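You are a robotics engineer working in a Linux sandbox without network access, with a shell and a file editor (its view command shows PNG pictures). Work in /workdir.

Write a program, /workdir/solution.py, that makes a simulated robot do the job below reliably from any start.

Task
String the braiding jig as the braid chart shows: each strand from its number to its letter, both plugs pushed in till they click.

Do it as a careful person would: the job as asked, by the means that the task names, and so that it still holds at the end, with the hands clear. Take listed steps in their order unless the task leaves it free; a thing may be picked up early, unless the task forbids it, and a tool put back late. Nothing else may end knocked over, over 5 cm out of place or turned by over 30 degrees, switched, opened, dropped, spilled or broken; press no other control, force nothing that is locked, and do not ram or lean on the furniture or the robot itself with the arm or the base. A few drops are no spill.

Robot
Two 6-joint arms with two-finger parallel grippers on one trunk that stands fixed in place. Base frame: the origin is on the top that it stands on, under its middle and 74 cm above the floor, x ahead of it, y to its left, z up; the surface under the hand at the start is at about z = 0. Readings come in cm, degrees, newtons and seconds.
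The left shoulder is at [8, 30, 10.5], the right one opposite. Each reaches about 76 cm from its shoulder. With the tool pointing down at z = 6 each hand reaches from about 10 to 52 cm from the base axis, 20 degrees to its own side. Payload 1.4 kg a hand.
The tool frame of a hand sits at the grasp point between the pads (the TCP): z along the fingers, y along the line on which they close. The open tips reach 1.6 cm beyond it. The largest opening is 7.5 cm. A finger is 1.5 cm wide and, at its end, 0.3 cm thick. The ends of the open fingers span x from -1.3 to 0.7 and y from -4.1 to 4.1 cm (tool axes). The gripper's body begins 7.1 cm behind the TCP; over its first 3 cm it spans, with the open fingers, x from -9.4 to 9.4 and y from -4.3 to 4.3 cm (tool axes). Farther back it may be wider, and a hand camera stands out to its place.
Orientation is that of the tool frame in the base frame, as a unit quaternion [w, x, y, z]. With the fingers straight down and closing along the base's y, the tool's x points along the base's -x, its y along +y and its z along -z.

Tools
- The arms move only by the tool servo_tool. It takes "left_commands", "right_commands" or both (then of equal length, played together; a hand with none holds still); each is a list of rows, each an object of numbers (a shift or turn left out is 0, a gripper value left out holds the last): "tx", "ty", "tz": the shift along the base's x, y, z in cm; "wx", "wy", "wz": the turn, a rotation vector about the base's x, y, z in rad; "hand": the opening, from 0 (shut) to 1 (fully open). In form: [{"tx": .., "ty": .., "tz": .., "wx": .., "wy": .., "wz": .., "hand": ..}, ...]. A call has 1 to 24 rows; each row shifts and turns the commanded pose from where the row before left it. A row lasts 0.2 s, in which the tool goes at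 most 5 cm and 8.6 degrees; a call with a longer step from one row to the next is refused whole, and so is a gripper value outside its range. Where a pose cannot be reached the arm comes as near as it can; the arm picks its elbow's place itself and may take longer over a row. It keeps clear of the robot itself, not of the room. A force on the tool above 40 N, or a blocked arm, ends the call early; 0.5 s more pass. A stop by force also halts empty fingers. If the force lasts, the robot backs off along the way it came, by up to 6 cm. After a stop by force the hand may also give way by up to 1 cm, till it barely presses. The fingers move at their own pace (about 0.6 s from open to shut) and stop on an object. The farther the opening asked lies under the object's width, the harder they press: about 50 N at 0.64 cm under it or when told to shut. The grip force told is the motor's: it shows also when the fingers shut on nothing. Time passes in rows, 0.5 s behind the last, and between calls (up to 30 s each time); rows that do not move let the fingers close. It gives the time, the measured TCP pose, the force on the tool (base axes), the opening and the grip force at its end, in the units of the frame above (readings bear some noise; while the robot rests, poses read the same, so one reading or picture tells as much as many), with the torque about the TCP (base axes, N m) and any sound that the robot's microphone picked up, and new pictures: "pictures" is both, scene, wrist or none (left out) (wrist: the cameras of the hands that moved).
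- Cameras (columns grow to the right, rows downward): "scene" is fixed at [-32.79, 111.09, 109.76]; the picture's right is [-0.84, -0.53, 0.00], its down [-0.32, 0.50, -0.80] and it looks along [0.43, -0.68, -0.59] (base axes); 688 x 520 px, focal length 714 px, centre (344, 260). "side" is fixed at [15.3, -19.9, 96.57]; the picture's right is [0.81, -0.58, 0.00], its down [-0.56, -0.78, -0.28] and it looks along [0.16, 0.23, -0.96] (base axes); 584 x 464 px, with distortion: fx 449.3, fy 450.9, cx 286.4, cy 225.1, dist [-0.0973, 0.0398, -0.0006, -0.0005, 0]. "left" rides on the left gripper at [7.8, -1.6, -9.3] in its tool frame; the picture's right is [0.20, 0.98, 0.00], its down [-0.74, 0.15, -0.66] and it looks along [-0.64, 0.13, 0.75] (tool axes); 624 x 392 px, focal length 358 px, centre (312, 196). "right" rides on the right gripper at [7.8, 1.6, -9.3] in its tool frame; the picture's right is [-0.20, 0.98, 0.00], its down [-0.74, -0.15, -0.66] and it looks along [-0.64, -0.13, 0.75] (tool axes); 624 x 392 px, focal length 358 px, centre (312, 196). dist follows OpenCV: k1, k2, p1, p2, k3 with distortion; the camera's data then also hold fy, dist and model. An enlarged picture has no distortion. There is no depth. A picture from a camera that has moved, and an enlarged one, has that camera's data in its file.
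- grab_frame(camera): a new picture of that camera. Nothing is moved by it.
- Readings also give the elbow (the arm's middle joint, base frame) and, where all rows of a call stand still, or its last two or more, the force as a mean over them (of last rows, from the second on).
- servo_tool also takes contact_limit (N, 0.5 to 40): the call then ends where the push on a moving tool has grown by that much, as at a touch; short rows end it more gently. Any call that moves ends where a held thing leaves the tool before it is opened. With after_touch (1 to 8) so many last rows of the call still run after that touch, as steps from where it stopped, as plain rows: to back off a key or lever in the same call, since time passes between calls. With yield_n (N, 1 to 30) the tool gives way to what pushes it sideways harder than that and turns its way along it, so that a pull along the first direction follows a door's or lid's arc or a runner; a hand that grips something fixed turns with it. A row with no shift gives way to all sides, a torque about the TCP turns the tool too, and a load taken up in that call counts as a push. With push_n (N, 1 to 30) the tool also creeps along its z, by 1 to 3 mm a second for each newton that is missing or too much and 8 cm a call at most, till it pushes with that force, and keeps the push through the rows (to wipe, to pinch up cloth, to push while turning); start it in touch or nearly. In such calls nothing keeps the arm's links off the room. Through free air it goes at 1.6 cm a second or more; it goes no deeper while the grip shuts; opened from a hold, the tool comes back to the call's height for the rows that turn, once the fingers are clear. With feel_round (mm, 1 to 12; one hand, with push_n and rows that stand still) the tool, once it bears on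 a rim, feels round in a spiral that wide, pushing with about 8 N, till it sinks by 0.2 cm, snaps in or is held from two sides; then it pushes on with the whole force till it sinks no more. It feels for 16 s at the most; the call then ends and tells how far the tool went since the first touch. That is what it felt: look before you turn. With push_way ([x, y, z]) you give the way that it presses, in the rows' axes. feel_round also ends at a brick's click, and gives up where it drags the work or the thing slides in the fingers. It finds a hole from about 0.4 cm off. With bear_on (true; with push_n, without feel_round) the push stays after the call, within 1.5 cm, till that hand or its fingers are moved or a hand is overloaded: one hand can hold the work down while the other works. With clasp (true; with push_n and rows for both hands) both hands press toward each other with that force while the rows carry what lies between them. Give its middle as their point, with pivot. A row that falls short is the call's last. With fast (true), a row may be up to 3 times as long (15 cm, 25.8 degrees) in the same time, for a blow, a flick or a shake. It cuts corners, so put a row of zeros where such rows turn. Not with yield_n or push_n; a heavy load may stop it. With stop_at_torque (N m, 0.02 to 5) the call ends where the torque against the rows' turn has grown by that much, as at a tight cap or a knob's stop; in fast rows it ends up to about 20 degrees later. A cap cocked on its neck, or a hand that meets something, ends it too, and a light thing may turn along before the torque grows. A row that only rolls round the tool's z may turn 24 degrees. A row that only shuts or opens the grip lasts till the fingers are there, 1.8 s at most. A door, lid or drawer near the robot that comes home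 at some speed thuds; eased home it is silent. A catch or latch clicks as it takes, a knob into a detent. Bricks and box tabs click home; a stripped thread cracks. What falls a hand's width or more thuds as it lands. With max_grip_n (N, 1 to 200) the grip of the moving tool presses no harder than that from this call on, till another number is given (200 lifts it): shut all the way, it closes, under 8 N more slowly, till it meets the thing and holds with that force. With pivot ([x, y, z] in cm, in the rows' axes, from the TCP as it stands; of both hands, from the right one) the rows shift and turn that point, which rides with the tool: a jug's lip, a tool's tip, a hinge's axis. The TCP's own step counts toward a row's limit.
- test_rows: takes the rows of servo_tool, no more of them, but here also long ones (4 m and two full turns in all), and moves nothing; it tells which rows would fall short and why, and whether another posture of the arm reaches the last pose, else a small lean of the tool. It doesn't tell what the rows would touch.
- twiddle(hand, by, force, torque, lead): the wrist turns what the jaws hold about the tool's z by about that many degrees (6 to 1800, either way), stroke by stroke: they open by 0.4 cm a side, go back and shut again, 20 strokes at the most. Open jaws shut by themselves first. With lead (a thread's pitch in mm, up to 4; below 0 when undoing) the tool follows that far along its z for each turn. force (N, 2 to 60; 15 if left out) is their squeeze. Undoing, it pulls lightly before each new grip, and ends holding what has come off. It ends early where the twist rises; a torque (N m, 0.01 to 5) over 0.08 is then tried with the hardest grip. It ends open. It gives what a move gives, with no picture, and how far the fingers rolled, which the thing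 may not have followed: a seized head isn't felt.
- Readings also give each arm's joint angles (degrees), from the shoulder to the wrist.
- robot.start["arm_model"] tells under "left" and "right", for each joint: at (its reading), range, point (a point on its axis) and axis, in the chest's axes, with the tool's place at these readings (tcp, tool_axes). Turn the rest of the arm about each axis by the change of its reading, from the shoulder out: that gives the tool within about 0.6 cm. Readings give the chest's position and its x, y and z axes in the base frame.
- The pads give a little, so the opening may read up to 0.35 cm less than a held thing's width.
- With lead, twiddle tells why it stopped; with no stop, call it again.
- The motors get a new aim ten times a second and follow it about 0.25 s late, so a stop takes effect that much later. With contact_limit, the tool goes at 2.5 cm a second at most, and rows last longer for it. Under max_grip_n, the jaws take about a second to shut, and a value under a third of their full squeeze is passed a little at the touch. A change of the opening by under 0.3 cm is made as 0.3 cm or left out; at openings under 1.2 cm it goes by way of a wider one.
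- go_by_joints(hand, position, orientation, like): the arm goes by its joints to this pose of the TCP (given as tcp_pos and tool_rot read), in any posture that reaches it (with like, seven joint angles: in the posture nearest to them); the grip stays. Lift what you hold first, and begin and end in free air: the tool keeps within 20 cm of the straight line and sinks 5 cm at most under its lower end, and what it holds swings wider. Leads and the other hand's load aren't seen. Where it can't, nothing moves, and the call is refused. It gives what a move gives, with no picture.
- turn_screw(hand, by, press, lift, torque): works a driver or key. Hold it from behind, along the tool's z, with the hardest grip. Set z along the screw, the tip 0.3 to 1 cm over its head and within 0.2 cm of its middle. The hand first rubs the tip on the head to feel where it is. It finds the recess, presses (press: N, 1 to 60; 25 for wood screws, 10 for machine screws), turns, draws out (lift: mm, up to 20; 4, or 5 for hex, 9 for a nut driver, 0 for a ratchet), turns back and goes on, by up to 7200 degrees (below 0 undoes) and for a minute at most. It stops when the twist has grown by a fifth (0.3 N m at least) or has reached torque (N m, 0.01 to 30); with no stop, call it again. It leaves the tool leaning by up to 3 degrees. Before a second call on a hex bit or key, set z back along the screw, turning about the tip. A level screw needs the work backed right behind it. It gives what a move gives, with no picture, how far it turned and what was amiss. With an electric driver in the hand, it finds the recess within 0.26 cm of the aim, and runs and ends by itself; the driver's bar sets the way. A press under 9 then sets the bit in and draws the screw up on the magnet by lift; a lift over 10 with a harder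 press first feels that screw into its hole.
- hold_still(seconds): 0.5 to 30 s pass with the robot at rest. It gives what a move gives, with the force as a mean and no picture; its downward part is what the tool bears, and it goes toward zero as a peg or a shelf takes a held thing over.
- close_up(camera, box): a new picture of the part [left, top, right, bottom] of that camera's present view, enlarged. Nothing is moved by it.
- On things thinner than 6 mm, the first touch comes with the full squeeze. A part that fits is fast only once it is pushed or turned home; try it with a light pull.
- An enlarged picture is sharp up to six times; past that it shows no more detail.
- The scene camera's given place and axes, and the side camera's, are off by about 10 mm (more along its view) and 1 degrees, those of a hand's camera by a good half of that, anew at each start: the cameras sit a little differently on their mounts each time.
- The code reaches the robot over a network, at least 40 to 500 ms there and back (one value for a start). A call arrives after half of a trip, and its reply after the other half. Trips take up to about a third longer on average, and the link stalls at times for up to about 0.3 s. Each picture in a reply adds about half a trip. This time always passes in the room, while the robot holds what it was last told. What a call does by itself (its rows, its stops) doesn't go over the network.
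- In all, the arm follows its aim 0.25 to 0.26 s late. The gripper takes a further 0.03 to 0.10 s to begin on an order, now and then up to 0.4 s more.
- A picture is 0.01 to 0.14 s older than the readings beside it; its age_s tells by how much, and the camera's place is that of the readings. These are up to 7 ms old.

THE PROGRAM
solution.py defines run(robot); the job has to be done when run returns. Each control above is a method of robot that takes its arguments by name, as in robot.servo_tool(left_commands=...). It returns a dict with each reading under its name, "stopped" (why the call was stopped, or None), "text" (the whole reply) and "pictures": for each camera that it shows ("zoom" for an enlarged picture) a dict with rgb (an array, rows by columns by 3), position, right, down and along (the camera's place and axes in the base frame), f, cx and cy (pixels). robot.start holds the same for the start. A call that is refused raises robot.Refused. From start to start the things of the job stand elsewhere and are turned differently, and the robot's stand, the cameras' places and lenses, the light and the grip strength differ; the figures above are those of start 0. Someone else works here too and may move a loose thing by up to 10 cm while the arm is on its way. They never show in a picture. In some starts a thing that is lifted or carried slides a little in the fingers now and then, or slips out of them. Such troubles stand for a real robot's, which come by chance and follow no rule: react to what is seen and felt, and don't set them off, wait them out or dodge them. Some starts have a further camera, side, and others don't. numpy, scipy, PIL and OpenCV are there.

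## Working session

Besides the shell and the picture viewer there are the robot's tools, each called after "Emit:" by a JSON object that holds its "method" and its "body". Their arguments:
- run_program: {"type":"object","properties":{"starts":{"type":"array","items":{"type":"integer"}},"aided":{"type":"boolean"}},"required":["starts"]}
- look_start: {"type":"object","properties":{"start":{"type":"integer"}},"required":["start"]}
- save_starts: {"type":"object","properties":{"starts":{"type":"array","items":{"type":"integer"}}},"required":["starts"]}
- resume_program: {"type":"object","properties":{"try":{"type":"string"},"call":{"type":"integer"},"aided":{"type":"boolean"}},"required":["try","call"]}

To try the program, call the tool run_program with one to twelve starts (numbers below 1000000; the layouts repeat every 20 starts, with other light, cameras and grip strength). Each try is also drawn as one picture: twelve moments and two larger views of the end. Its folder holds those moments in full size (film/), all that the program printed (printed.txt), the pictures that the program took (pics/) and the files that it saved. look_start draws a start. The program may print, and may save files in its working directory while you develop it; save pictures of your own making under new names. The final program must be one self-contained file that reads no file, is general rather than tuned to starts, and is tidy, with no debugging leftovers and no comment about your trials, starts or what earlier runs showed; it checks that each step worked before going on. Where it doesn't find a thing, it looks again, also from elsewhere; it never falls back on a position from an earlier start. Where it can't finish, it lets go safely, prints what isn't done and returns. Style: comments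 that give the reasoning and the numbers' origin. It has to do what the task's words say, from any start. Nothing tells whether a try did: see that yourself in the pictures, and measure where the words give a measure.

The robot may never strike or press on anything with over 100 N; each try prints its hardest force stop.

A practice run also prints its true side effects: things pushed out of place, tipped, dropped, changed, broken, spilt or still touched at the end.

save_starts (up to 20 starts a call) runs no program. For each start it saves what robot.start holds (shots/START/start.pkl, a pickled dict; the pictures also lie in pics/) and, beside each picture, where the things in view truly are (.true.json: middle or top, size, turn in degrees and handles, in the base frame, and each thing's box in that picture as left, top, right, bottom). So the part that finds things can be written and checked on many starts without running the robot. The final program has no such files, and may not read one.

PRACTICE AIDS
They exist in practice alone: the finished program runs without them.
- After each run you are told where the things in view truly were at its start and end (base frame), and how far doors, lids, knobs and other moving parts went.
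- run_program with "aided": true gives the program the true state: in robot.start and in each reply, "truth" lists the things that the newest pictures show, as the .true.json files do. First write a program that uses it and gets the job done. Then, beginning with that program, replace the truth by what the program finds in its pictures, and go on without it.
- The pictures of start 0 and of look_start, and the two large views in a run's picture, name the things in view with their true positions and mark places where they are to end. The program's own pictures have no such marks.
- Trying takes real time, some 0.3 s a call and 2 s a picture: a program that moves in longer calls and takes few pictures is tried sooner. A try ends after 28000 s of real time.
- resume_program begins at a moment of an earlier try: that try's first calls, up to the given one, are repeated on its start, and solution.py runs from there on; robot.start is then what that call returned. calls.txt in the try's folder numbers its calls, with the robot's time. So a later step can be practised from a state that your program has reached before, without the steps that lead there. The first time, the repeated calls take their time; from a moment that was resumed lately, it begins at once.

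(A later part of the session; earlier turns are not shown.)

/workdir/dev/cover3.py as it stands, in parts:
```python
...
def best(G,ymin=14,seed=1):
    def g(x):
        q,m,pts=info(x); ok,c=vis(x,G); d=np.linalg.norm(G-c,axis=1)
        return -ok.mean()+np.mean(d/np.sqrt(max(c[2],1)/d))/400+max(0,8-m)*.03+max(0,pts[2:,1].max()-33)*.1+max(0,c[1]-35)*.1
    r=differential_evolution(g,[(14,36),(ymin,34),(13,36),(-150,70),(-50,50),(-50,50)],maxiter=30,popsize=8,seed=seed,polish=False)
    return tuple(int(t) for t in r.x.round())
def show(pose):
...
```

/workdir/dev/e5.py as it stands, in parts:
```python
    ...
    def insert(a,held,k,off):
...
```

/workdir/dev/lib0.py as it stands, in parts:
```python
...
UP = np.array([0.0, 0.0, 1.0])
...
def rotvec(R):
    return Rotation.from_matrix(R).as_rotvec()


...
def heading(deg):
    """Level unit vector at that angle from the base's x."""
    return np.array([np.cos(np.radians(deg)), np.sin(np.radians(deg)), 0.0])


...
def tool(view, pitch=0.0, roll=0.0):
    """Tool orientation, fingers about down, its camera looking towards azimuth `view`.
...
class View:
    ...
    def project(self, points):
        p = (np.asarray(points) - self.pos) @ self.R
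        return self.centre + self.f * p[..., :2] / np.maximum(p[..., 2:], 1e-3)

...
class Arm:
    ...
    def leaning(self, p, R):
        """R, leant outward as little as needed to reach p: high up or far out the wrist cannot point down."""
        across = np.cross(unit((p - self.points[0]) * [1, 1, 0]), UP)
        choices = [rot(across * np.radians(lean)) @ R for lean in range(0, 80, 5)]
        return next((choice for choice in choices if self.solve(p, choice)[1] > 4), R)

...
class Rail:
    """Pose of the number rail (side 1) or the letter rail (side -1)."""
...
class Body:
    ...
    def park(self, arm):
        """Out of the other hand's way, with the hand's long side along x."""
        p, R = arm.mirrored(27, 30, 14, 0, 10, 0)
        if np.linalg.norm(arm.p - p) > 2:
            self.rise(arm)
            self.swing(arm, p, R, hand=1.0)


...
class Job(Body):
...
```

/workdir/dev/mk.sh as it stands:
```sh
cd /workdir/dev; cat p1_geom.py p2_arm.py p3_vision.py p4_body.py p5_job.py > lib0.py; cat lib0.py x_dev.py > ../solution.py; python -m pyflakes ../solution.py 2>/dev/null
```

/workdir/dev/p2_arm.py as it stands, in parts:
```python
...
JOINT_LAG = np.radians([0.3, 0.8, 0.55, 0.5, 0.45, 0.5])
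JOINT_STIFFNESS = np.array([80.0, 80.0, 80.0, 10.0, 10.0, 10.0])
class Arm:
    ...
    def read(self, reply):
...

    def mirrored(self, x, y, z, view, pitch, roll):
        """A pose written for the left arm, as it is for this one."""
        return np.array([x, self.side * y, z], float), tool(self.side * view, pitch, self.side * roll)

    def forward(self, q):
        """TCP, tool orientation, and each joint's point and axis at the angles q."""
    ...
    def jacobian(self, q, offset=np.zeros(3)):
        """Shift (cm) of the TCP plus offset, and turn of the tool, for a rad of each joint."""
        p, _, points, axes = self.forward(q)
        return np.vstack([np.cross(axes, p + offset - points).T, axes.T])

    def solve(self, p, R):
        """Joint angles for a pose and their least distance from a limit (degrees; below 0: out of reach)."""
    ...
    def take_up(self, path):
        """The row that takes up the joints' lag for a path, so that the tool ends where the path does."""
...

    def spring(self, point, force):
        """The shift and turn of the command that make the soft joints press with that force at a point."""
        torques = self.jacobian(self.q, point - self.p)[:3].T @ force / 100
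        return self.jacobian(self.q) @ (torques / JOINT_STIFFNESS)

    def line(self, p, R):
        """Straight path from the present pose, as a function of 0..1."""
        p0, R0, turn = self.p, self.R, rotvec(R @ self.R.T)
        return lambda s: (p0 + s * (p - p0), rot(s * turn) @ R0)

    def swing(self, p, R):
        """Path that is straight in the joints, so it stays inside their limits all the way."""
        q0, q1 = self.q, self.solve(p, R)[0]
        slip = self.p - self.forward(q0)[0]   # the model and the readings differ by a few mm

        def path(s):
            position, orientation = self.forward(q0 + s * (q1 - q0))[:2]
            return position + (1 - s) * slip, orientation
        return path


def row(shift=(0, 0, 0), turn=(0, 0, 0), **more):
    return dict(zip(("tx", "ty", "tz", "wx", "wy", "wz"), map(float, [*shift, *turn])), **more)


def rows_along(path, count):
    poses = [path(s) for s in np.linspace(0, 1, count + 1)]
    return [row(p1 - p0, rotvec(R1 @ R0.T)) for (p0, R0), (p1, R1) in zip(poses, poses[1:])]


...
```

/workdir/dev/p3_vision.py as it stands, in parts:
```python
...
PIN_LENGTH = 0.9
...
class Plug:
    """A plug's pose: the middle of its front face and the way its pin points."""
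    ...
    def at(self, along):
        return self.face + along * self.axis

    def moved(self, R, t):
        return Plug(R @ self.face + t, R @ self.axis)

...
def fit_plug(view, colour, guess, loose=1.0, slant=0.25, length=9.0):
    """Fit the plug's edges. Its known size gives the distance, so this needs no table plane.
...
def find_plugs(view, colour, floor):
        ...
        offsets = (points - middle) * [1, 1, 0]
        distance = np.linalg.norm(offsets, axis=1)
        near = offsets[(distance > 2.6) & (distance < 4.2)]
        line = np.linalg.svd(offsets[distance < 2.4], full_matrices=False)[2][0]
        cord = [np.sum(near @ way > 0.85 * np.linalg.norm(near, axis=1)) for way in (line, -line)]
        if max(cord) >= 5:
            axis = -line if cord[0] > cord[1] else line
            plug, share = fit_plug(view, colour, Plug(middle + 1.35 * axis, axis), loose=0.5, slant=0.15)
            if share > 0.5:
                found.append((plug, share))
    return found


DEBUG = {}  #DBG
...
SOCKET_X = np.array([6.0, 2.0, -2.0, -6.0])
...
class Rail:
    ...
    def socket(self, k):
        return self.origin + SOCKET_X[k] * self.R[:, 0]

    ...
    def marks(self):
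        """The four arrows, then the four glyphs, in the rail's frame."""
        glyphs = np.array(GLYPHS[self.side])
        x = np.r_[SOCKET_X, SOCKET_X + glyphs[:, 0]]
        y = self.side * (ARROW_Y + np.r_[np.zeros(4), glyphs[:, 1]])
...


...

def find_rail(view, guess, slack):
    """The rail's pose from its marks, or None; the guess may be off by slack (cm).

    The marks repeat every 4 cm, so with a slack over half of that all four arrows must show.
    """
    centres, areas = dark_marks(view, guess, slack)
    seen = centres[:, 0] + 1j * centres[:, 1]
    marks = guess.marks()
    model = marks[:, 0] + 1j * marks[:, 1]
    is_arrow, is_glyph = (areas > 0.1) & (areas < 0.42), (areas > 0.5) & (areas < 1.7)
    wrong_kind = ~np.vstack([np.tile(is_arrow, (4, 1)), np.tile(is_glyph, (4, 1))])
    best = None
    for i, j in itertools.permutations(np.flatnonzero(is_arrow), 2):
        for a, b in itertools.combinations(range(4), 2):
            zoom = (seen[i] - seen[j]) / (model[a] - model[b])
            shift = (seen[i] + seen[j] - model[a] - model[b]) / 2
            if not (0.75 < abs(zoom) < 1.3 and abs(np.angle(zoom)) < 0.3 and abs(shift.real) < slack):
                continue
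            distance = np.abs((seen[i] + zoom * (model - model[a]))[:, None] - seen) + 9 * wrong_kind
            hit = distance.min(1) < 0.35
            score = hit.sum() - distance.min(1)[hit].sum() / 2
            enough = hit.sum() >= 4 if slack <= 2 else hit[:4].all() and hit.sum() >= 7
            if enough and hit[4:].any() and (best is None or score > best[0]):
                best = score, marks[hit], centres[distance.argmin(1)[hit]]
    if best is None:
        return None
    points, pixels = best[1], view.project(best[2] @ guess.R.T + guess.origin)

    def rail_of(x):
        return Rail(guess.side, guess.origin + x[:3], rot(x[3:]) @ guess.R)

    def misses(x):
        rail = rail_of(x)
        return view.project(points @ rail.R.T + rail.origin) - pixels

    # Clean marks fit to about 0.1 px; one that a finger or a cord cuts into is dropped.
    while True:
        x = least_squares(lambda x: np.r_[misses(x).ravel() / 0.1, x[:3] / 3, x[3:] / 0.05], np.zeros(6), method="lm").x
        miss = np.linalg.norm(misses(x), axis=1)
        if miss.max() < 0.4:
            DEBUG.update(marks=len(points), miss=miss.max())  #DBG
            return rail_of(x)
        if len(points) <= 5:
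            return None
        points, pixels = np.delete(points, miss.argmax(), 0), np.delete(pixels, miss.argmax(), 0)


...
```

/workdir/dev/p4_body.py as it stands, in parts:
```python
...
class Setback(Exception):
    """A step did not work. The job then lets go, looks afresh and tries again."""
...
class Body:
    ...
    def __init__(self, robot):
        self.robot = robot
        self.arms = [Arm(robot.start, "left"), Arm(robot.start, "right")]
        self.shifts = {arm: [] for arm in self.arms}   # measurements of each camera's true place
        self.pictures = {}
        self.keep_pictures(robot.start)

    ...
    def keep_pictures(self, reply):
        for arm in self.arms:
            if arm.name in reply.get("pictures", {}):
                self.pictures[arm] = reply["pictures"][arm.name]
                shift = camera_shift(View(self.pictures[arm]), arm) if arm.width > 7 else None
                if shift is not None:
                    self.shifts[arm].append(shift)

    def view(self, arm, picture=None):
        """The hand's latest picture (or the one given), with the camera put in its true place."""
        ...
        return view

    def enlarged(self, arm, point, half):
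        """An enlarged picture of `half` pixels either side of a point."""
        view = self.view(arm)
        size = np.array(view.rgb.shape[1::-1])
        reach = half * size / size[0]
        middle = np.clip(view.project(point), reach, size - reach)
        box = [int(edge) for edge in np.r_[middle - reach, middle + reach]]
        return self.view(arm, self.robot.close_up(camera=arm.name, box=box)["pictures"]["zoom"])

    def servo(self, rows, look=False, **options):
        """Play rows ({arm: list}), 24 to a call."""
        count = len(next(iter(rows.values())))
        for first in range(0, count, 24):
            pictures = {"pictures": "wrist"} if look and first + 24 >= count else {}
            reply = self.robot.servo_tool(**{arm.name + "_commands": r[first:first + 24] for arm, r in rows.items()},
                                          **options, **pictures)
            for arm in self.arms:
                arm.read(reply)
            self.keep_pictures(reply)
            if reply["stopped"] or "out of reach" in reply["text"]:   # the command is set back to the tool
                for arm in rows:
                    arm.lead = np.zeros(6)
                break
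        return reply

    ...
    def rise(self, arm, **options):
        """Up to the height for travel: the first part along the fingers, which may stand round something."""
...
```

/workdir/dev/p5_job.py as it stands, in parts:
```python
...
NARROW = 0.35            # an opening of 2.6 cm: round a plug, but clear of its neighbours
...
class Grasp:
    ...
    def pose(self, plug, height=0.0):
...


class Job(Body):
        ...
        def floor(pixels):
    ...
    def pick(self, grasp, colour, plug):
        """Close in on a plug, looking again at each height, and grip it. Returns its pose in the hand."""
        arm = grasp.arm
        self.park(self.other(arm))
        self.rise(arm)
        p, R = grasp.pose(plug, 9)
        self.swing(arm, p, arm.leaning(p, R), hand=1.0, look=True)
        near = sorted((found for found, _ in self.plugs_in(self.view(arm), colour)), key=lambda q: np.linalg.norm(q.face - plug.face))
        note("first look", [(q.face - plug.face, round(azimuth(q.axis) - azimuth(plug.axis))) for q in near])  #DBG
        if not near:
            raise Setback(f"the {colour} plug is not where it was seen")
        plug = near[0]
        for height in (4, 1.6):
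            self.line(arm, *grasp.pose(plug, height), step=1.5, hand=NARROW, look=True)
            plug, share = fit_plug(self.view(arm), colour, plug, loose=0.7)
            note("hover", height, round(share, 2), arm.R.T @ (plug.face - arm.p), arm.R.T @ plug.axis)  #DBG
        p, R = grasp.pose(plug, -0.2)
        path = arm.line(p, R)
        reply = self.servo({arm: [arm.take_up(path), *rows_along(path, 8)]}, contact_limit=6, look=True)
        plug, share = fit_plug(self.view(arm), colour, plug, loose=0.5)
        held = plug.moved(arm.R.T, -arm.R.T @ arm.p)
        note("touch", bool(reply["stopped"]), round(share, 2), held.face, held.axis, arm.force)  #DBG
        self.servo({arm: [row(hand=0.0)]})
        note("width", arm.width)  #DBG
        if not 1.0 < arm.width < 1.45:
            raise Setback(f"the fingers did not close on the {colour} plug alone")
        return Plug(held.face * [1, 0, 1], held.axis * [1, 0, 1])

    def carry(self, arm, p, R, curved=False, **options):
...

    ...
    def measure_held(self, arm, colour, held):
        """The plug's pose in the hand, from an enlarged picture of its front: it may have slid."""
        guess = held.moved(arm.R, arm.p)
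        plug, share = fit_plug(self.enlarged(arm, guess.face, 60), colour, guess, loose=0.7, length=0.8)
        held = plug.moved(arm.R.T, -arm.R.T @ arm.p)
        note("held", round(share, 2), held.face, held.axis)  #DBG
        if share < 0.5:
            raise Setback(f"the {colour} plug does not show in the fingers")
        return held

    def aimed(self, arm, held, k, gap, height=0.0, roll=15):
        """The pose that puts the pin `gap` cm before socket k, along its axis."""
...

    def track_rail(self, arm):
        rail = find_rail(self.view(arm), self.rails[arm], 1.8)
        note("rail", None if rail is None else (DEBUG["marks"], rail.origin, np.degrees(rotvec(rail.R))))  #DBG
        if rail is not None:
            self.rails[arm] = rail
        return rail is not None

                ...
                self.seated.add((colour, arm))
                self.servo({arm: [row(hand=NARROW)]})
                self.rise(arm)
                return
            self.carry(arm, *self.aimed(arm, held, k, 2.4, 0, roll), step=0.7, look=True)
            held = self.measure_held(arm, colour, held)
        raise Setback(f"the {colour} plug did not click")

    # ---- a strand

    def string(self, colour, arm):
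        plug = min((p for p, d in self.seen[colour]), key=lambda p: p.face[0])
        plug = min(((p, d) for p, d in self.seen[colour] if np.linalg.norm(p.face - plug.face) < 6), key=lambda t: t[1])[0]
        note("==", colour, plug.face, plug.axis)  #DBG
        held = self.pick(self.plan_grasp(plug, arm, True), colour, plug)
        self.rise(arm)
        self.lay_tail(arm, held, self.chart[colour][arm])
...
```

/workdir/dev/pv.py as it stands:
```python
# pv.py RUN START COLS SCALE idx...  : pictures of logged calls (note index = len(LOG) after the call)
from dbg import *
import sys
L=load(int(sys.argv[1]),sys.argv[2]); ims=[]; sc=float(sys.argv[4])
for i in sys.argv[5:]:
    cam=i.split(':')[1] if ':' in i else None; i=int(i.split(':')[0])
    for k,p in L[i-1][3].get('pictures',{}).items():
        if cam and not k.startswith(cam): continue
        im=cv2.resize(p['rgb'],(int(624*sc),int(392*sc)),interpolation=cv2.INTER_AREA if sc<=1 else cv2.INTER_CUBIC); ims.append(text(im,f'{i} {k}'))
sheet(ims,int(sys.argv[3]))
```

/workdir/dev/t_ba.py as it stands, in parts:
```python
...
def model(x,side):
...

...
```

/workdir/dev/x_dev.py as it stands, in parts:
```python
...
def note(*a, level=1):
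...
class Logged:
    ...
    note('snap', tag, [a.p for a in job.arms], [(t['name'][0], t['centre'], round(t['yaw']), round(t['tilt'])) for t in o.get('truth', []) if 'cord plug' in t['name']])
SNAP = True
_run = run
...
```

```bash
cd /workdir/dev; python - <<'E'
import re
def sub(f,a,b):
    s=open(f).read(); assert a in s,(f,a); open(f,'w').write(s.replace(a,b,1))
def between(f,a,z,b):
    s=open(f).read(); i=s.index(a); j=s.index(z,i); open(f,'w').write(s[:i]+b+s[j:])
between('p2_arm.py','    def spring(','    def line(','')
between('p2_arm.py','    def swing(','def row(','''    def joint_path(self, q0, q1):
        return lambda s: self.forward(q0 + s * (q1 - q0))[:2]

    def swing(self, p, R):
        """Path that is straight in the joints, so it stays inside their limits all the way."""
        path = self.joint_path(self.q, self.solve(p, R)[0])
        slip = self.p - path(0)[0]   # the model and the readings differ by a few mm
        return lambda s: (path(s)[0] + (1 - s) * slip, path(s)[1])


''')
between('p3_vision.py','def find_rail(','    centres, areas = dark','''def find_rail(view, guess, slack):
    """The rail's pose from its marks, or None; the guess may be off by slack (cm).

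    The marks repeat every 4 cm, so with a slack over half of that all four arrows must show. With
    a slack under 1 cm the guess keeps its turn, and two arrows are enough.
    """
''')
between('p3_vision.py','            if not (0.75 < abs(zoom)','                best = score','''            if abs(zoom - 1) > min(0.1 * slack + 0.03, 0.35) or abs(shift.real) > slack or abs(shift.imag) > 1.5 * slack:
                continue
            distance = np.abs((seen[i] + zoom * (model - model[a]))[:, None] - seen) + 9 * wrong_kind
            hit = distance.min(1) < 0.35
            score = hit.sum() - distance.min(1)[hit].sum() / 2
            enough = slack < 1 or hit[4:].any() and (hit.sum() >= 4 if slack <= 2 else hit[:4].all() and hit.sum() >= 7)
            if enough and (best is None or score > best[0]):
''')
sub('p3_vision.py','''    while True:
        x = least_squares(lambda x: np.r_[misses(x).ravel() / 0.1, x[:3] / 3, x[3:] / 0.05]''','''    turn, fewest = (0.004, 3) if slack < 1 else (0.05, 5)
    while True:
        x = least_squares(lambda x: np.r_[misses(x).ravel() / 0.1, x[:3] / 3, x[3:] / turn]''')
sub('p3_vision.py','if len(points) <= 5:','if len(points) <= fewest:')
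sub('p3_vision.py','''            if share > 0.5:
                found.append((plug, share))''','''            # From afar its size tells the distance only within a tenth; what it lies on tells it better.
            lying = floor(view.project([plug.at(-1.35)]))[0]
            if share > 0.5 and np.isfinite(lying[2]):
                found.append((plug if plug.at(-1.35)[2] > lying[2] + 2 else Plug(lying + 1.35 * plug.axis, plug.axis), share))''')
between('p4_body.py','    def enlarged(','    def servo(','''    def enlarged(self, arm, point, half):
        """An enlarged picture of `half` cm either side of a point (tool frame)."""
        view, (p, R) = self.view(arm), self.taken_at[arm]
        size = np.array(view.rgb.shape[1::-1])
        reach = min(half * view.f / np.linalg.norm(p + R @ point - view.pos) / size[0], 0.5) * size
        middle = np.clip(view.project(p + R @ point), reach, size - reach)
        box = [int(edge) for edge in np.r_[middle - reach, middle + reach]]
        return self.view(arm, self.robot.close_up(camera=arm.name, box=box)["pictures"]["zoom"])

''')
sub('p4_body.py','self.pictures = {}\n','self.pictures, self.taken_at = {}, {}\n')
sub('p4_body.py','self.pictures[arm] = reply["pictures"][arm.name]','self.pictures[arm], self.taken_at[arm] = reply["pictures"][arm.name], (arm.p, arm.R)')
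sub('p2_arm.py','    def mirrored(','''    def in_hand(self, plug):
        return plug.moved(self.R.T, -self.R.T @ self.p)

    def in_room(self, plug):
        return plug.moved(self.R, self.p)

    def mirrored(''')
between('p5_job.py','        for height in (4, 1.6):','        self.servo({arm: [row(hand=0.0)]})','''        for height in (3, 1.8):
            self.line(arm, *grasp.pose(plug, height), step=1.5, hand=NARROW)
            plug, share = fit_plug(self.enlarged(arm, arm.in_hand(plug).at(-1), 5), colour, plug, loose=0.7)
            note("hover", height, round(share, 2), arm.in_hand(plug).face, arm.in_hand(plug).axis, plug.face)  #DBG
        p, R = grasp.pose(plug, -0.2)
        path = arm.line(p, R)
        reply = self.servo({arm: [arm.take_up(path), *rows_along(path, 8)]}, contact_limit=6)
        held = arm.in_hand(plug)
        note("touch", bool(reply["stopped"]), held.face, held.axis, arm.force)  #DBG
''')
between('p5_job.py','        guess = held.moved','        note("held"','''        plug, share = fit_plug(self.enlarged(arm, held.face, 2.2), colour, arm.in_room(held), loose=0.7, length=0.8)
        held = arm.in_hand(plug)
''')
between('p5_job.py','    def track_rail','    # ---- a strand','''    def track_rail(self, arm, slack):
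        rail = find_rail(self.view(arm), self.rails[arm], slack)
        note("rail", None if rail is None else (DEBUG["marks"], rail.origin, np.degrees(rotvec(rail.R))))  #DBG
        if rail is not None:
            self.rails[arm] = rail
        return rail is not None

    def press(self, arm, held, travel, forces):
        """Move the plug by `travel` cm along its socket, with each of the forces in turn. True at its click.

        The joints are soft springs: a plain shift of the command would tilt the hand by a degree for
        each newton and jam the pin. So each joint is wound up by just its share of the force.
        """
        way, start, R = self.rails[arm].inward, arm.in_room(held), arm.R
        J = arm.jacobian(arm.q, start.face - arm.p)
        advance = np.linalg.solve(J, np.r_[travel * way, 0, 0, 0])
        command, rest = arm.q + arm.lead, arm.q + advance + JOINT_LAG * np.sign(advance)
        clicked = False
        for force in forces:
            rest = rest + np.linalg.solve(J, np.r_[0, 0, 0, rotvec(R @ arm.R.T)])   # undo any tilt, about the plug
            aim = rest + J[:3].T @ (force * way) / 100 / JOINT_STIFFNESS
            reply = self.servo({arm: rows_along(arm.joint_path(command, aim), 5) + [row()] * 2})
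            command, clicked = aim, "snap" in reply.get("heard", "")
            note("  push", force, arm.in_room(held).face - start.face, np.degrees(rotvec(arm.R @ R.T)), reply.get(arm.name + "_mean force"), reply.get("heard"))  #DBG
            if reply["stopped"] or "out of reach" in reply["text"]:
                return clicked
            if clicked or (arm.in_room(held).face - start.face) @ way / travel > 0.9 and force < 0:
                break
        reply = self.servo({arm: rows_along(arm.joint_path(command, arm.q), 6)})   # unwind
        arm.lead = np.zeros(6)
        return clicked or "snap" in reply.get("heard", "")

    def plug_in(self, arm, colour, held):
        k = self.chart[colour][arm]
        roll = next((r for r in (15, 22, 30) if arm.solve(*self.aimed(arm, held, k, 0, 4.5, r))[1] > 3), 30)
        # First over the rail, and nearer its middle: from there the camera sees most of the marks.
        p, R = self.aimed(arm, held, k, -1.0, 4.5, roll)
        self.carry(arm, p - [(SOCKET_X[k] + 2) / 2, 0, 0], R, step=1.5, look=True)
        self.track_rail(arm, 1.8)
        held = self.measure_held(arm, colour, held)
        self.carry(arm, *self.aimed(arm, held, k, 2.0, 2.5, roll), step=1.0)
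        for attempt in range(3):
            self.carry(arm, *self.aimed(arm, held, k, 1.6, 0, roll), step=0.7)
            self.carry(arm, *self.aimed(arm, held, k, 0.8, 0, roll), step=0.4, look=True)
            self.track_rail(arm, 0.8)
            self.carry(arm, *self.aimed(arm, held, k, 0.1, 0, roll), step=0.3)
            note(" gap", 0.1, self.rails[arm].R.T @ (held.moved(arm.R, arm.p).at(PIN_LENGTH) - self.rails[arm].socket(k)))  #DBG
            if self.press(arm, held, 1.0, (4, 8, 11, 14, 17)):
                self.seated.add((colour, arm))
                self.servo({arm: [row(hand=NARROW)]})
                self.rise(arm)
                return
            self.press(arm, held, -2.0, (-1, -4, -8))
            self.carry(arm, *self.aimed(arm, held, k, 2.4, 0, roll), step=0.7)
            held = self.measure_held(arm, colour, held)
        raise Setback(f"the {colour} plug did not click")

''')
sub('x_dev.py','SNAP = True','SNAP = False')
E
sh mk.sh; python -c "import sys; sys.path.insert(0,'/workdir'); import solution; print('ok')"
```

```text
ok
```

Emit:
{"method": "run_program", "body": {"starts": [11,2,7], "aided": true}}

```text
start 11: the program ran to its end; ended at 448 s after 220 calls; force stops 0; side effects: none; picture: runs/013_start11/film.png
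truly, at the start (base frame, cm): orange strand middle [23.5, 19.0, 0.4]; orange cord plug middle [11.0, 17.3, 0.7], turned -85.0 degrees; orange cord plug middle [36.0, 19.6, 0.7], turned -85.0 degrees; green strand middle [20.3, -13.1, 0.4]; green cord plug middle [8.0, -10.3, 0.7], turned -100.0 degrees; green cord plug middle [32.8, -14.7, 0.7], turned -100.0 degrees; blue strand middle [31.9, 27.5, 0.4]; blue cord plug middle [19.4, 27.1, 0.7], turned -91.0 degrees; blue cord plug middle [44.5, 26.7, 0.7], turned -91.0 degrees; yellow strand middle [30.8, -19.5, 0.4]; yellow cord plug middle [18.3, -21.4, 0.7], turned -79.0 degrees; yellow cord plug middle [43.0, -16.6, 0.7], turned -79.0 degrees; round bead middle [32.5, 43.5, 0.9], turned -73.0 degrees; hex bead middle [39.5, 50.5, 0.8], turned -39.0 degrees; braid chart middle [58.8, 2.2, 13.3], turned -89.0 degrees; bead leaflet middle [58.9, 61.5, 13.3], turned -90.0 degrees
truly, at the end (base frame, cm): orange strand middle [36.0, -0.2, 2.3]; orange cord plug middle [38.5, 10.3, 3.3], turned -180.0 degrees; orange cord plug middle [30.5, -9.3, 3.2], turned 179.0 degrees; green strand middle [38.7, 1.0, 2.7]; green cord plug middle [38.5, -9.3, 3.3], turned 0.0 degrees; green cord plug middle [34.5, 10.3, 3.2], turned 0.0 degrees; blue strand middle [30.6, 0.0, 2.4]; blue cord plug middle [30.5, 10.3, 3.3], turned -180.0 degrees; blue cord plug middle [26.5, -9.4, 3.3], turned 180.0 degrees; yellow strand middle [31.9, 1.2, 2.7]; yellow cord plug middle [34.5, -9.4, 3.3], turned 0.0 degrees; yellow cord plug middle [26.5, 10.4, 3.3], turned 0.0 degrees; hex bead middle [25.5, 43.5, 0.8], turned -5.0 degrees; braid chart middle [58.8, 2.2, 13.3], turned -89.0 degrees; bead leaflet middle [58.9, 61.5, 13.3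], turned -90.0 degrees

start 2: the program ran to its end; ended at 327 s after 150 calls; force stops 0; side effects: none; picture: runs/013_start2/film.png
truly, at the start (base frame, cm): orange strand middle [28.9, 27.2, 0.4]; orange cord plug middle [16.3, 26.1, 0.7], turned -87.0 degrees; orange cord plug middle [41.5, 27.3, 0.7], turned -87.0 degrees; green strand middle [24.1, -20.6, 0.4]; green cord plug middle [12.8, -15.2, 0.7], turned -113.0 degrees; green cord plug middle [35.9, -25.1, 0.7], turned -113.0 degrees; blue strand middle [25.5, 20.7, 0.4]; blue cord plug middle [13.1, 18.5, 0.7], turned -82.0 degrees; blue cord plug middle [38.1, 21.9, 0.7], turned -82.0 degrees; yellow strand middle [38.3, -18.0, 0.4]; yellow cord plug middle [26.5, -13.7, 0.7], turned -107.0 degrees; yellow cord plug middle [50.5, -21.2, 0.7], turned -107.0 degrees; round bead middle [37.5, 48.5, 0.9], turned -73.0 degrees; hex bead middle [30.5, 48.5, 0.8], turned -5.0 degrees; brass stopper middle [37.5, 55.5, 0.8], turned 90.0 degrees; hex bead middle [44.5, 55.5, 0.8], turned -39.0 degrees
truly, at the end (base frame, cm): orange strand middle [40.9, 4.8, 2.3]; orange cord plug middle [43.5, 15.3, 3.3], turned -180.0 degrees; orange cord plug middle [35.5, -4.4, 3.3], turned 180.0 degrees; green strand middle [43.6, 6.0, 2.7]; green cord plug middle [43.5, -4.3, 3.3], turned -1.0 degrees; green cord plug middle [39.5, 15.4, 3.3], turned 1.0 degrees; blue strand middle [33.0, 3.5, 2.1]; blue cord plug middle [35.5, 15.4, 3.3], turned -180.0 degrees; blue cord plug middle [26.6, -7.0, 0.8], turned 147.0 degrees; yellow strand middle [38.3, -18.0, 0.4]; yellow cord plug middle [26.5, -13.7, 0.7], turned -107.0 degrees; yellow cord plug middle [50.5, -21.2, 0.7], turned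 -107.0 degrees; hex bead middle [30.5, 48.5, 0.8], turned -5.0 degrees; round bead middle [37.5, 48.5, 0.9], turned -73.0 degrees; round bead middle [30.5, 55.5, 0.9], turned 29.0 degrees; brass stopper middle [37.5, 55.5, 0.8], turned 90.0 degrees
Traceback (most recent call last):
  File "solution.py", line 908, in run
    try: _run(robot)
         ~~~~^^^^^^^
  File "solution.py", line 881, in run
    Job(robot).run()
    ~~~~~~~~~~~~~~^^
  File "solution.py", line 874, in run
    self.string(colour, arm)
    ~~~~~~~~~~~^^^^^^^^^^^^^
  File "solution.py", line 861, in string
    held = self.pick(self.plan_grasp(plug, arm, True), colour, plug)
  File "solution.py", line 743, in pick
    raise Setback(f"the fingers did not close on the {colour} plug alone")
<run_path>.Setback: the fingers did not close on the blue plug alone

start 7: the program ran to its end; ended at 391 s after 202 calls; force stops 0; side effects: strand yellow b is still touched; picture: runs/013_start7/film.png
truly, at the start (base frame, cm): orange strand middle [27.2, 12.5, 0.4]; orange cord plug middle [14.7, 13.2, 0.7], turned -96.0 degrees; orange cord plug middle [39.7, 10.7, 0.7], turned -96.0 degrees; green strand middle [35.2, -33.3, 0.4]; green cord plug middle [23.0, -30.3, 0.7], turned -101.0 degrees; green cord plug middle [47.6, -35.3, 0.7], turned -101.0 degrees; blue strand middle [36.7, 17.1, 0.4]; blue cord plug middle [24.1, 16.0, 0.7], turned -88.0 degrees; blue cord plug middle [49.2, 17.1, 0.7], turned -88.0 degrees; yellow strand middle [28.8, -20.2, 0.4]; yellow cord plug middle [16.2, -20.0, 0.7], turned -88.0 degrees; yellow cord plug middle [41.3, -19.2, 0.7], turned -88.0 degrees; round bead middle [37.5, 38.5, 0.9], turned -73.0 degrees; hex bead middle [30.5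, 38.5, 0.8], turned -5.0 degrees; brass stopper middle [37.5, 45.5, 0.8], turned 90.0 degrees; hex bead middle [44.5, 45.5, 0.8], turned -39.0 degrees
truly, at the end (base frame, cm): orange strand middle [41.0, -5.2, 2.2]; orange cord plug middle [43.5, 5.3, 3.3], turned 180.0 degrees; orange cord plug middle [35.5, -14.3, 3.2], turned -180.0 degrees; green strand middle [43.5, -4.0, 2.6]; green cord plug middle [43.5, -14.3, 3.3], turned -1.0 degrees; green cord plug middle [39.5, 5.4, 3.3], turned 0.0 degrees; blue strand middle [35.5, -5.0, 2.3]; blue cord plug middle [35.5, 5.4, 3.3], turned -180.0 degrees; blue cord plug middle [31.5, -14.3, 3.2], turned 179.0 degrees; yellow strand middle [35.0, -3.3, 2.1]; yellow cord plug middle [39.5, -14.4, 3.3], turned 0.0 degrees; yellow cord plug middle [26.3, 5.5, 0.8], turned 45.0 degrees; hex bead middle [30.5, 38.5, 0.8], turned -5.0 degrees; round bead middle [37.5, 38.5, 0.9], turned -73.0 degrees; braid chart middle [63.9, -4.5, 13.3], turned -90.0 degrees
Traceback (most recent call last):
  File "solution.py", line 908, in run
    try: _run(robot)
         ~~~~^^^^^^^
  File "solution.py", line 881, in run
    Job(robot).run()
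    ~~~~~~~~~~~~~~^^
  File "solution.py", line 874, in run
    self.string(colour, arm)
    ~~~~~~~~~~~^^^^^^^^^^^^^
  File "solution.py", line 861, in string
    held = self.pick(self.plan_grasp(plug, arm, True), colour, plug)
  File "solution.py", line 743, in pick
    raise Setback(f"the fingers did not close on the {colour} plug alone")
<run_path>.Setback: the fingers did not close on the yellow plug alone
```

```bash
cd /workdir/runs; for s in 2 7; do tail -12 013_start$s/notes.txt | cut -c1-170; done; grep -h "snap$\|== second\|held\|touch" 013_start*/notes.txt | cut -c1-120; grep -h "rail None\|>>" 013*/notes.txt; cd ../dev; python pv.py 13 2 2 1 143 144 146 148; cp ../tmp/m.png ../tmp/a.png;  python pv.py 13 7 2 1 195 196 198 200; python -c "
import cv2,numpy as np
cv2.imwrite('/workdir/tmp/m.png',np.vstack([cv2.imread('/workdir/tmp/a.png'),cv2.imread('/workdir/tmp/m.png')]))"
```

```text
[142]    l to [34.41 14.61 12.5 ] err [-0.13  0.   -0.03] [0.08 0.08 0.01]
[143]    l to [26.98 30.   14.  ] err [-0.   -0.22 -0.01] [ 0.23 -0.55  0.02]
[144]    r to [24.96 -3.   14.  ] err [-0.48 -0.05 -0.24] [-1.3  -0.97  1.46]
[144] == second [-11.66 -13.75  -2.96] -122.79909110690409
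[145]    r to [27.1  -7.49 10.6 ] err [ 0.68 -0.12  0.08] [-0.18 -0.87 -0.74]
[145] first look [(([-0.02,  0.16, -0.39]), -1), (([ 8.31, 21.47,  3.67]), 208)]
[146]    r to [27.06 -7.39  4.64] err [-0.26  0.05  0.46] [-0.1  -0.05  0.2 ]
[147] hover 3 0.99 [ 1.39 -0.02  4.43] [ 0.99 -0.02  0.17] [26.06 -8.52  0.67]
[148]    r to [26.85 -7.27  3.67] err [-0.22 -0.06  0.99] [0.24 0.52 0.02]
[149] hover 1.8 0.98 [ 1.36 -0.27  4.  ] [0.99 0.   0.16] [26.1  -8.61  0.66]
[150] touch True [ 0.83 -0.36  4.11] [ 0.98 -0.01  0.18] [ 0.2 -1.2 -0.2]
[151] width 0.0
[194]    r to [ 37.54 -13.93  12.5 ] err [0.05 0.13 0.02] [-0.08 -0.08 -0.01]
[195]    r to [ 27. -30.  14.] err [-0.05 -0.    0.27] [-0.45 -0.78 -0.15]
[196]    l to [24.54  4.52 14.  ] err [0.38 0.19 0.  ] [ 0.09 -1.05 -1.13]
[196] == second [-11.23  11.11  -3.12] 136.40205013363843
[197]    l to [27.32  6.68 10.66] err [ 0.22 -0.11 -0.23] [-0.42  0.17  0.53]
[197] first look [(([-0.02, -0.16, -0.03]), -1)]
[198]    l to [27.27  6.5   4.66] err [-0.15  0.    0.01] [ 0.34 -0.39 -0.21]
[199] hover 3 1.0 [ 1.26 -0.07  3.96] [ 0.98 -0.01  0.2 ] [26.21  7.37  0.7 ]
[200]    l to [27.25  6.33  3.76] err [-0.    0.09  0.  ] [-0.32  0.13 -0.24]
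[201] hover 1.8 1.0 [1.34 0.06 3.05] [ 0.98 -0.01  0.2 ] [26.34  7.39  0.71]
[202] touch True [1.46 0.44 2.28] [0.98 0.01 0.2 ] [ 0.7 -0.1  0. ]
[203] width 0.0
[13] touch True [ 1.46 -0.11  1.05] [ 1.   -0.   -0.01] [1.  0.5 1.3]
[21] held 1.0 [ 1.57 -0.05  0.85] [ 1.   -0.01 -0.  ]
[30]   push 17 [-0.31  1.74  0.08] [ 0.6  -0.18  0.4 ] [-0.48, -15.76, -1.63] snap
[36] == second [-12.38  -6.91  -2.5 ] -159.5672233992741
[42] touch False [1.65 0.07 0.97] [0.99 0.   0.11] [-0.9  0.2  4.6]
[47] held 1.0 [1.48 0.   0.89] [ 0.99 -0.    0.14]
[56]   push 17 [ 0.2  -1.74  0.36] [-1.09  0.15 -0.4 ] [0.58, 15.78, -1.94] snap
[66] touch True [ 1.56 -0.    1.4 ] [ 1.   -0.01 -0.03] [0.2 1.  1.7]
[74] held 0.97 [ 1.65 -0.01  1.05] [ 1.   -0.01 -0.02]
[83]   push 17 [ 0.28 -1.54  0.27] [-1.01  0.42 -0.37] [0.28, 17.23, -1.53] snap
[89] == second [-11.9    5.72  -3.07] 157.11569341684717
[95] touch True [ 1.33 -0.07  1.78] [0.99 0.   0.16] [-0.6  2.   0.3]
[100] held 0.88 [ 1.64 -0.04  1.28] [ 0.99 -0.01  0.15]
[109]   push 17 [-0.15  1.73  0.17] [0.9  0.06 0.04] [-1.12, -17.12, -1.05] snap
[119] touch True [1.14 0.01 2.4 ] [0.93 0.   0.37] [0.6 0.4 1.2]
[128] held 0.68 [ 1.71 -0.08  1.46] [ 0.97 -0.01  0.25]
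[137]   push 17 [0.01 1.52 0.21] [0.94 0.42 0.43] [-0.76, -15.46, -1.46] snap
[143] == second [-14.36 -12.35  -2.75] -134.95505880670365
[149] touch False [ 1.62 -0.14  1.2 ] [ 0.99 -0.    0.12] [0.8 0.6 3.8]
[154] held 0.63 [ 1.61 -0.01  0.98] [ 0.99 -0.    0.13]
[163]   push 17 [ 0.35 -1.63  0.31] [-1.3   0.19 -0.02] [-0.01, 17.76, -0.91] snap
[173] touch False [ 1.39 -0.05  1.33] [ 0.98 -0.    0.18] [ 1.8 -1.3  6.4]
[181] held 1.0 [ 1.26 -0.02  1.34] [ 0.97 -0.    0.23]
[190]   push 17 [ 0.19 -1.53  0.24] [-0.99  0.36 -0.59] [1.19, 17.3, -1.09] snap
[196] == second [-11.41  11.01  -3.35] 134.65834566334757
[202] touch False [1.53 0.36 1.37] [ 0.98 -0.    0.2 ] [-0.2 -0.2  3.3]
[207] held 0.98 [ 1.33 -0.05  1.53] [ 0.98 -0.01  0.2 ]
[216]   push 17 [0.   1.55 0.18] [ 1.25  0.39 -0.04] [-2.47, -15.9, -2.38] snap
[14] touch True [ 0.61 -0.04  2.73] [0.82 0.   0.57] [ 1.6 -0.4 -0.2]
[23] held 1.0 [ 1.21 -0.01  1.91] [0.84 0.01 0.55]
[32]   push 17 [-0.06  1.42  0.39] [1.26 0.84 0.33] [-1.05, -16.49, -1.29] snap
[38] == second [-11.86  -6.19  -2.91] -158.05528033579196
[44] touch False [ 1.4  -0.03  0.97] [ 0.99 -0.    0.16] [ 0.7 -0.3  0.8]
[49] held 1.0 [ 1.33 -0.02  0.97] [ 0.99 -0.    0.12]
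[58]   push 17 [ 0.14 -1.82  0.3 ] [-1.28  0.33 -0.18] [1.93, 17.01, -0.92] snap
[68] touch True [1.49 0.13 1.61] [1.   0.01 0.01] [-0.1 -0.3  0.8]
[76] held 0.95 [ 1.77 -0.07  1.09] [ 1.   -0.02  0.02]
[85]   push 17 [ 0.06 -1.65  0.18] [-1.16  0.41 -0.49] [0.8, 17.21, -1.41] snap
[91] == second [-11.5    5.49  -3.51] 157.07314154915295
[97] touch True [ 1.42 -0.01  2.36] [0.96 0.01 0.27] [-0.1 -0.1  0. ]
[102] held 0.94 [1.84 0.03 1.9 ] [0.98 0.01 0.22]
[111]   push 17 [-0.36  1.85  0.13] [0.53 0.38 0.28] [1.13, -16.58, -1.48] snap
[121] touch True [ 1.63 -0.11  1.27] [1.   0.   0.03] [ 0.7 -0.4  0.8]
[129] held 0.98 [ 1.82 -0.01  1.  ] [1.   0.01 0.03]
[138]   push 17 [-0.45  1.64 -0.02] [0.83 0.06 0.52] [1.19, -15.72, -0.41] snap
[144] == second [-11.66 -13.75  -2.96] -122.79909110690409
[150] touch True [ 0.83 -0.36  4.11] [ 0.98 -0.01  0.18] [ 0.2 -1.2 -0.2]
[13] touch True [ 1.65 -0.13  1.06] [ 1.    0.01 -0.04] [-0.4 -0.7  2. ]
[21] held 1.0 [ 1.71 -0.02  0.89] [ 1.    0.   -0.04]
[36] == second [-13.21  -4.62  -3.89] -157.56626411089653
[42] touch False [ 1.36 -0.07  1.14] [0.97 0.01 0.24] [0.2 0.2 1.5]
[47] held 0.99 [ 1.45 -0.04  1.24] [ 0.96 -0.    0.26]
[56]   push 17 [-0.34 -1.74  0.1 ] [-1.1   0.35 -0.26] [2.16, 15.7, 1.09] snap
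[66] touch True [1.48 0.16 1.51] [1.   0.   0.07] [ 0.1 -0.2 -0.1]
[75] held 1.0 [ 1.71 -0.08  1.17] [ 1.   -0.01  0.07]
[84]   push 17 [-0.1 -1.9 -0. ] [-0.93  0.2  -0.36] [2.29, 15.08, 0.27] snap
[90] == second [-11.81   6.24  -3.07] 158.69368708313198
[96] touch True [ 1.09 -0.21  1.76] [ 0.98 -0.    0.22] [-0.3  1.2 -0.8]
[101] held 0.98 [1.36 0.03 1.54] [ 0.98 -0.02  0.18]
[110]   push 17 [0.33 1.63 0.19] [1.1  0.28 0.42] [1.44, -17.33, -1.1] snap
[120] touch True [ 1.51 -0.31  1.17] [ 1.   -0.   -0.03] [-0.6  0.1 -0.4]
[128] held 1.0 [1.58 0.02 1.05] [ 1.    0.   -0.03]
[137]   push 17 [0.27 1.73 0.2 ] [1.08 0.15 0.47] [0.88, -17.44, -1.27] snap
[143] == second [-15.49  -9.31  -2.81] -144.3799950388916
[149] touch True [1.33 0.01 1.38] [ 0.97 -0.    0.25] [-0.2 -1.3  0.3]
[154] held 0.65 [ 1.58 -0.1   1.31] [0.97 0.   0.26]
[163]   push 17 [-0.3  -1.43  0.07] [-1.36  0.47 -0.05] [2.66, 16.82, -0.03] snap
[173] touch True [1.33 0.2  1.15] [1.   0.01 0.05] [ 1.2 -0.1  1.6]
[181] held 0.97 [ 1.39 -0.07  1.26] [ 1.   -0.    0.06]
[190]   push 17 [-0.18 -1.85 -0.15] [-0.91  0.2  -0.52] [2.05, 17.49, 0.06] snap
[196] == second [-11.23  11.11  -3.12] 136.40205013363843
[202] touch True [1.46 0.44 2.28] [0.98 0.01 0.2 ] [ 0.7 -0.1  0. ]
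```

View /workdir/tmp/m.png

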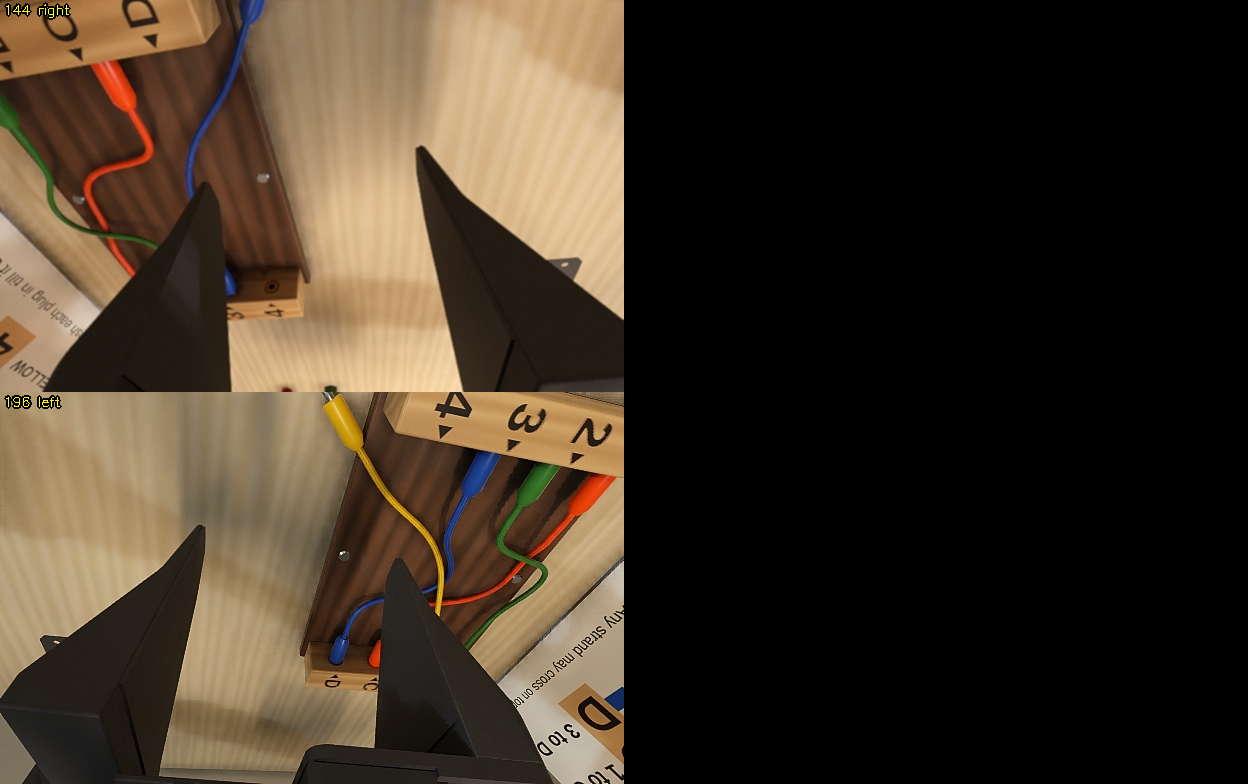

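```bash
cd /workdir/dev; sed -n 10,22p ../runs/013_start11/calls.txt | cut -c1-150; cat > e8.py <<'E'
def run(robot):
    robot=Logged(robot); j=Job(robot); a=j.arms[0]
    j.rails={a:Rail(1,[32.9,11.5,3.4]),j.arms[1]:Rail(-1,[32.9,-11.1,3.4])}
    held=Plug([1.55,0,.9],[1,0,0]); m=np.array([32.5,.5,0])
    def tr():
        o=robot.grab_frame(camera='scene')
        T=[t for t in o['truth'] if t['name']=='orange cord plug']; T.sort(key=lambda t:np.linalg.norm(t['centre']-a.p))
        return (np.array(T[1]['centre'])-m, round(T[1]['yaw']),round(T[1]['tilt'])) if len(T)>1 else None
    for k,az,d,low in [(0,-150,20,20),(0,-160,20,20),(0,-160,20,15),(1,-140,20,20),(1,-152,20,20),(1,-152,20,15),(2,-133,20,20),(2,-145,20,20),(2,-145,20,15),(3,-135,20,20)]:
        way=heading(az); level=tool(max(az,-145))
        p=(j.rails[a].socket(k)+d*way)*[1,1,0]+31*UP
        j.carry(a,p,a.leaning(p,level),curved=True,step=1.5); t0=tr()
        p=p*[1,1,0]+low*UP
        j.carry(a,p,a.leaning(p,level),step=1.5); t1=tr()
        p,R=j.aimed(a,held,k,-1,4.5)
        j.carry(a,p-[(SOCKET_X[k]+2)/2,0,0],R,step=1.5); t2=tr()
        j.carry(a,*j.aimed(a,held,k,2,2.5),step=1); t3=tr()
        j.carry(a,*j.aimed(a,held,k,.6,0),step=1); t4=tr()
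        print(k,az,d,low,*[str(t).replace('array','') for t in (t0,t1,t2,t3,t4)])
        j.carry(a,*j.aimed(a,held,k,2,6),step=2)
E
cat lib0.py e8.py x_dev.py > ../solution.py
```

```text
10 29.0 s servo_tool
11 29.2 s close_up
12 32.3 s servo_tool
13 33.4 s servo_tool
14 35.1 s servo_tool
15 37.0 s servo_tool
16 40.1 s servo_tool
17 44.0 s servo_tool
18 46.8 s servo_tool
19 50.8 s servo_tool
20 51.1 s close_up
21 53.7 s servo_tool
22 55.6 s servo_tool
```

Emit:
{"method": "resume_program", "body": {"try": "013_start11", "call": 21, "aided": true}}

```text
start 11: the program ran to its end; ended at 249 s after 110 calls; force stops 0; side effects: strand orange a is still touched; picture: runs/014_start11/film.png
truly, at the start (base frame, cm): orange strand middle [23.5, 19.0, 0.4]; orange cord plug middle [11.0, 17.3, 0.7], turned -85.0 degrees; orange cord plug middle [36.0, 19.6, 0.7], turned -85.0 degrees; green strand middle [20.3, -13.1, 0.4]; green cord plug middle [8.0, -10.3, 0.7], turned -100.0 degrees; green cord plug middle [32.8, -14.7, 0.7], turned -100.0 degrees; blue strand middle [31.9, 27.5, 0.4]; blue cord plug middle [19.4, 27.1, 0.7], turned -91.0 degrees; blue cord plug middle [44.5, 26.7, 0.7], turned -91.0 degrees; yellow strand middle [30.8, -19.5, 0.4]; yellow cord plug middle [18.3, -21.4, 0.7], turned -79.0 degrees; yellow cord plug middle [43.0, -16.6, 0.7], turned -79.0 degrees; round bead middle [32.5, 43.5, 0.9], turned -73.0 degrees; hex bead middle [39.5, 50.5, 0.8], turned -39.0 degrees; braid chart middle [58.8, 2.2, 13.3], turned -89.0 degrees; bead leaflet middle [58.9, 61.5, 13.3], turned -90.0 degrees
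truly, at the end (base frame, cm): orange strand middle [23.5, -2.6, 4.8]; orange cord plug middle [26.2, 7.6, 8.5], turned -177.0 degrees; orange cord plug middle [14.0, -8.1, 0.9], turned 115.0 degrees; green strand middle [20.4, -13.4, 0.4]; green cord plug middle [8.5, -9.8, 0.7], turned -109.0 degrees; green cord plug middle [32.9, -14.7, 0.7], turned -96.0 degrees; blue strand middle [31.9, 27.5, 0.4]; blue cord plug middle [19.4, 27.1, 0.7], turned -91.0 degrees; blue cord plug middle [44.5, 26.7, 0.7], turned -91.0 degrees; yellow strand middle [30.8, -19.5, 0.4]; yellow cord plug middle [18.3, -21.4, 0.7], turned -79.0 degrees; yellow cord plug middle [43.0, -16.6, 0.7], turned -79.0 degrees; braid chart middle [58.8, 2.2, 13.3], turned -89.0 degrees; hex bead middle [25.5, 43.5, 0.8], turned -5.0 degrees; round bead middle [32.5, 43.5, 0.9], turned -73.0 degrees; round bead middle [25.5, 50.5, 0.9], turned 29.0 degrees
0 -150 20 20 (([-17.1,  -5.2,  10.1]), 107, 4) (([-18.7,  -5.8,   1.9]), 116, 28) (([-12. ,  -6.1,   0.8]), 118, 79) (([-11.1,  -5.8,   0.9]), 107, 75) (([-11.1,  -6. ,   1. ]), 111, 79)
0 -160 20 20 (([-18.8,  -3.6,  11.1]), 104, 8) (([-20.3,  -2.7,   1.8]), 114, 31) (([-12.7,  -4.6,   0.8]), 110, 80) (([-11.4,  -4.5,   0.9]), 104, 77) (([-11.2,  -4.6,   0.9]), 105, 77)
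0 -160 20 15 (([-19. ,  -3.6,  11.2]), 103, 8) (([-21.6,  -3.3,   1.3]), 112, 56) (([-12.2,  -4.9,   0.8]), 112, 80) (([-11.2,  -4.8,   0.9]), 103, 76) (([-11.1,  -5. ,   0.9]), 106, 76)
1 -140 20 20 (([-19. ,  -9.7,  11.1]), 108, 9) (([-20.7,  -9.3,   1.9]), 118, 27) (([-12.8,  -7.5,   0.8]), 123, 79) (([-12.7,  -7.7,   0.8]), 111, 80) (([-12.7,  -7.6,   0.8]), 110, 79)
1 -152 20 20 (([-23.4,  -6.5,  11.4]), 103, 8) (([-23.9,  -5.2,   1.9]), 111, 29) (([-13.5,  -5.7,   0.8]), 113, 79) (([-13.5,  -5.7,   0.8]), 104, 80) (([-13.5,  -5.7,   0.8]), 101, 80)
1 -152 20 15 (([-23.5,  -5.2,  11.7]), 99, 5) (([-24.1,  -4.8,   1.2]), 112, 60) (([-13.8,  -5.9,   0.9]), 113, 78) (([-13.6,  -6. ,   0.8]), 103, 81) (([-13.5,  -5.9,   0.8]), 101, 81)
2 -133 20 20 (([-21.6, -11.2,  11.4]), 114, 8) (([-22.3, -11.1,   1.9]), 123, 27) (([-14.4,  -8.2,   0.9]), 125, 76) (([-14.4,  -8.9,   0.8]), 108, 82) (([-14.5,  -8.7,   0.8]), 107, 82)
2 -145 20 20 (([-26.2,  -8.8,  11.9]), 103, 9) (([-27. ,  -7.2,   1.9]), 111, 29) (([-15.6,  -6.3,   0.9]), 118, 77) (([-15.5,  -6.8,   0.8]), 99, 82) (([-15.6,  -6.7,   0.8]), 97, 82)
2 -145 20 15 (([-24.8,  -7.9,  11.1]), 104, 11) (([-27.4,  -7.3,   1.2]), 109, 60) (([-15.2,  -6.9,   0.9]), 118, 75) (([-15.1,  -7.4,   0.8]), 101, 82) (([-15.2,  -7.2,   0.8]), 100, 82)
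3 -135 20 20 (([-26.4, -11.3,  12. ]), 115, 9) (([-28. , -11.8,   1.9]), 122, 23) (([-17.3,  -6.7,   0.9]), 120, 76) (([-18.3,  -8.5,   0.8]), 104, 83) (([-18.4,  -8.3,   0.8]), 105, 82)
```

```bash
cd /workdir/dev; cat > e9.py <<'E'
def run(robot):
    robot=Logged(robot); j=Job(robot); a=j.arms[0]
    T=[t for t in robot.start['truth'] if t['name']=='braid chart'][0]
    m=np.array(T['centre'])*[1,1,0]-[26,1,0]
    for arm in j.arms: j.park(arm)
    for arm in j.arms:
        p=m+[-6,arm.side*15,24]
        j.swing(arm,p,tool(-arm.side*20,54,0),look=True); j.park(arm)
    j.swing(a,np.array([17,29,12.]),tool(0,10))
    if abs(m[0]-38)<1 and abs(m[1])<2:
      for rows in ([row((0,0,-10),(0,.17,0))],[row((8,0,-5))]):
        o=robot.test_rows(left_commands=rows); print(o)
E
cat lib0.py e9.py x_dev.py > ../solution.py
```

```text
(no output)
```

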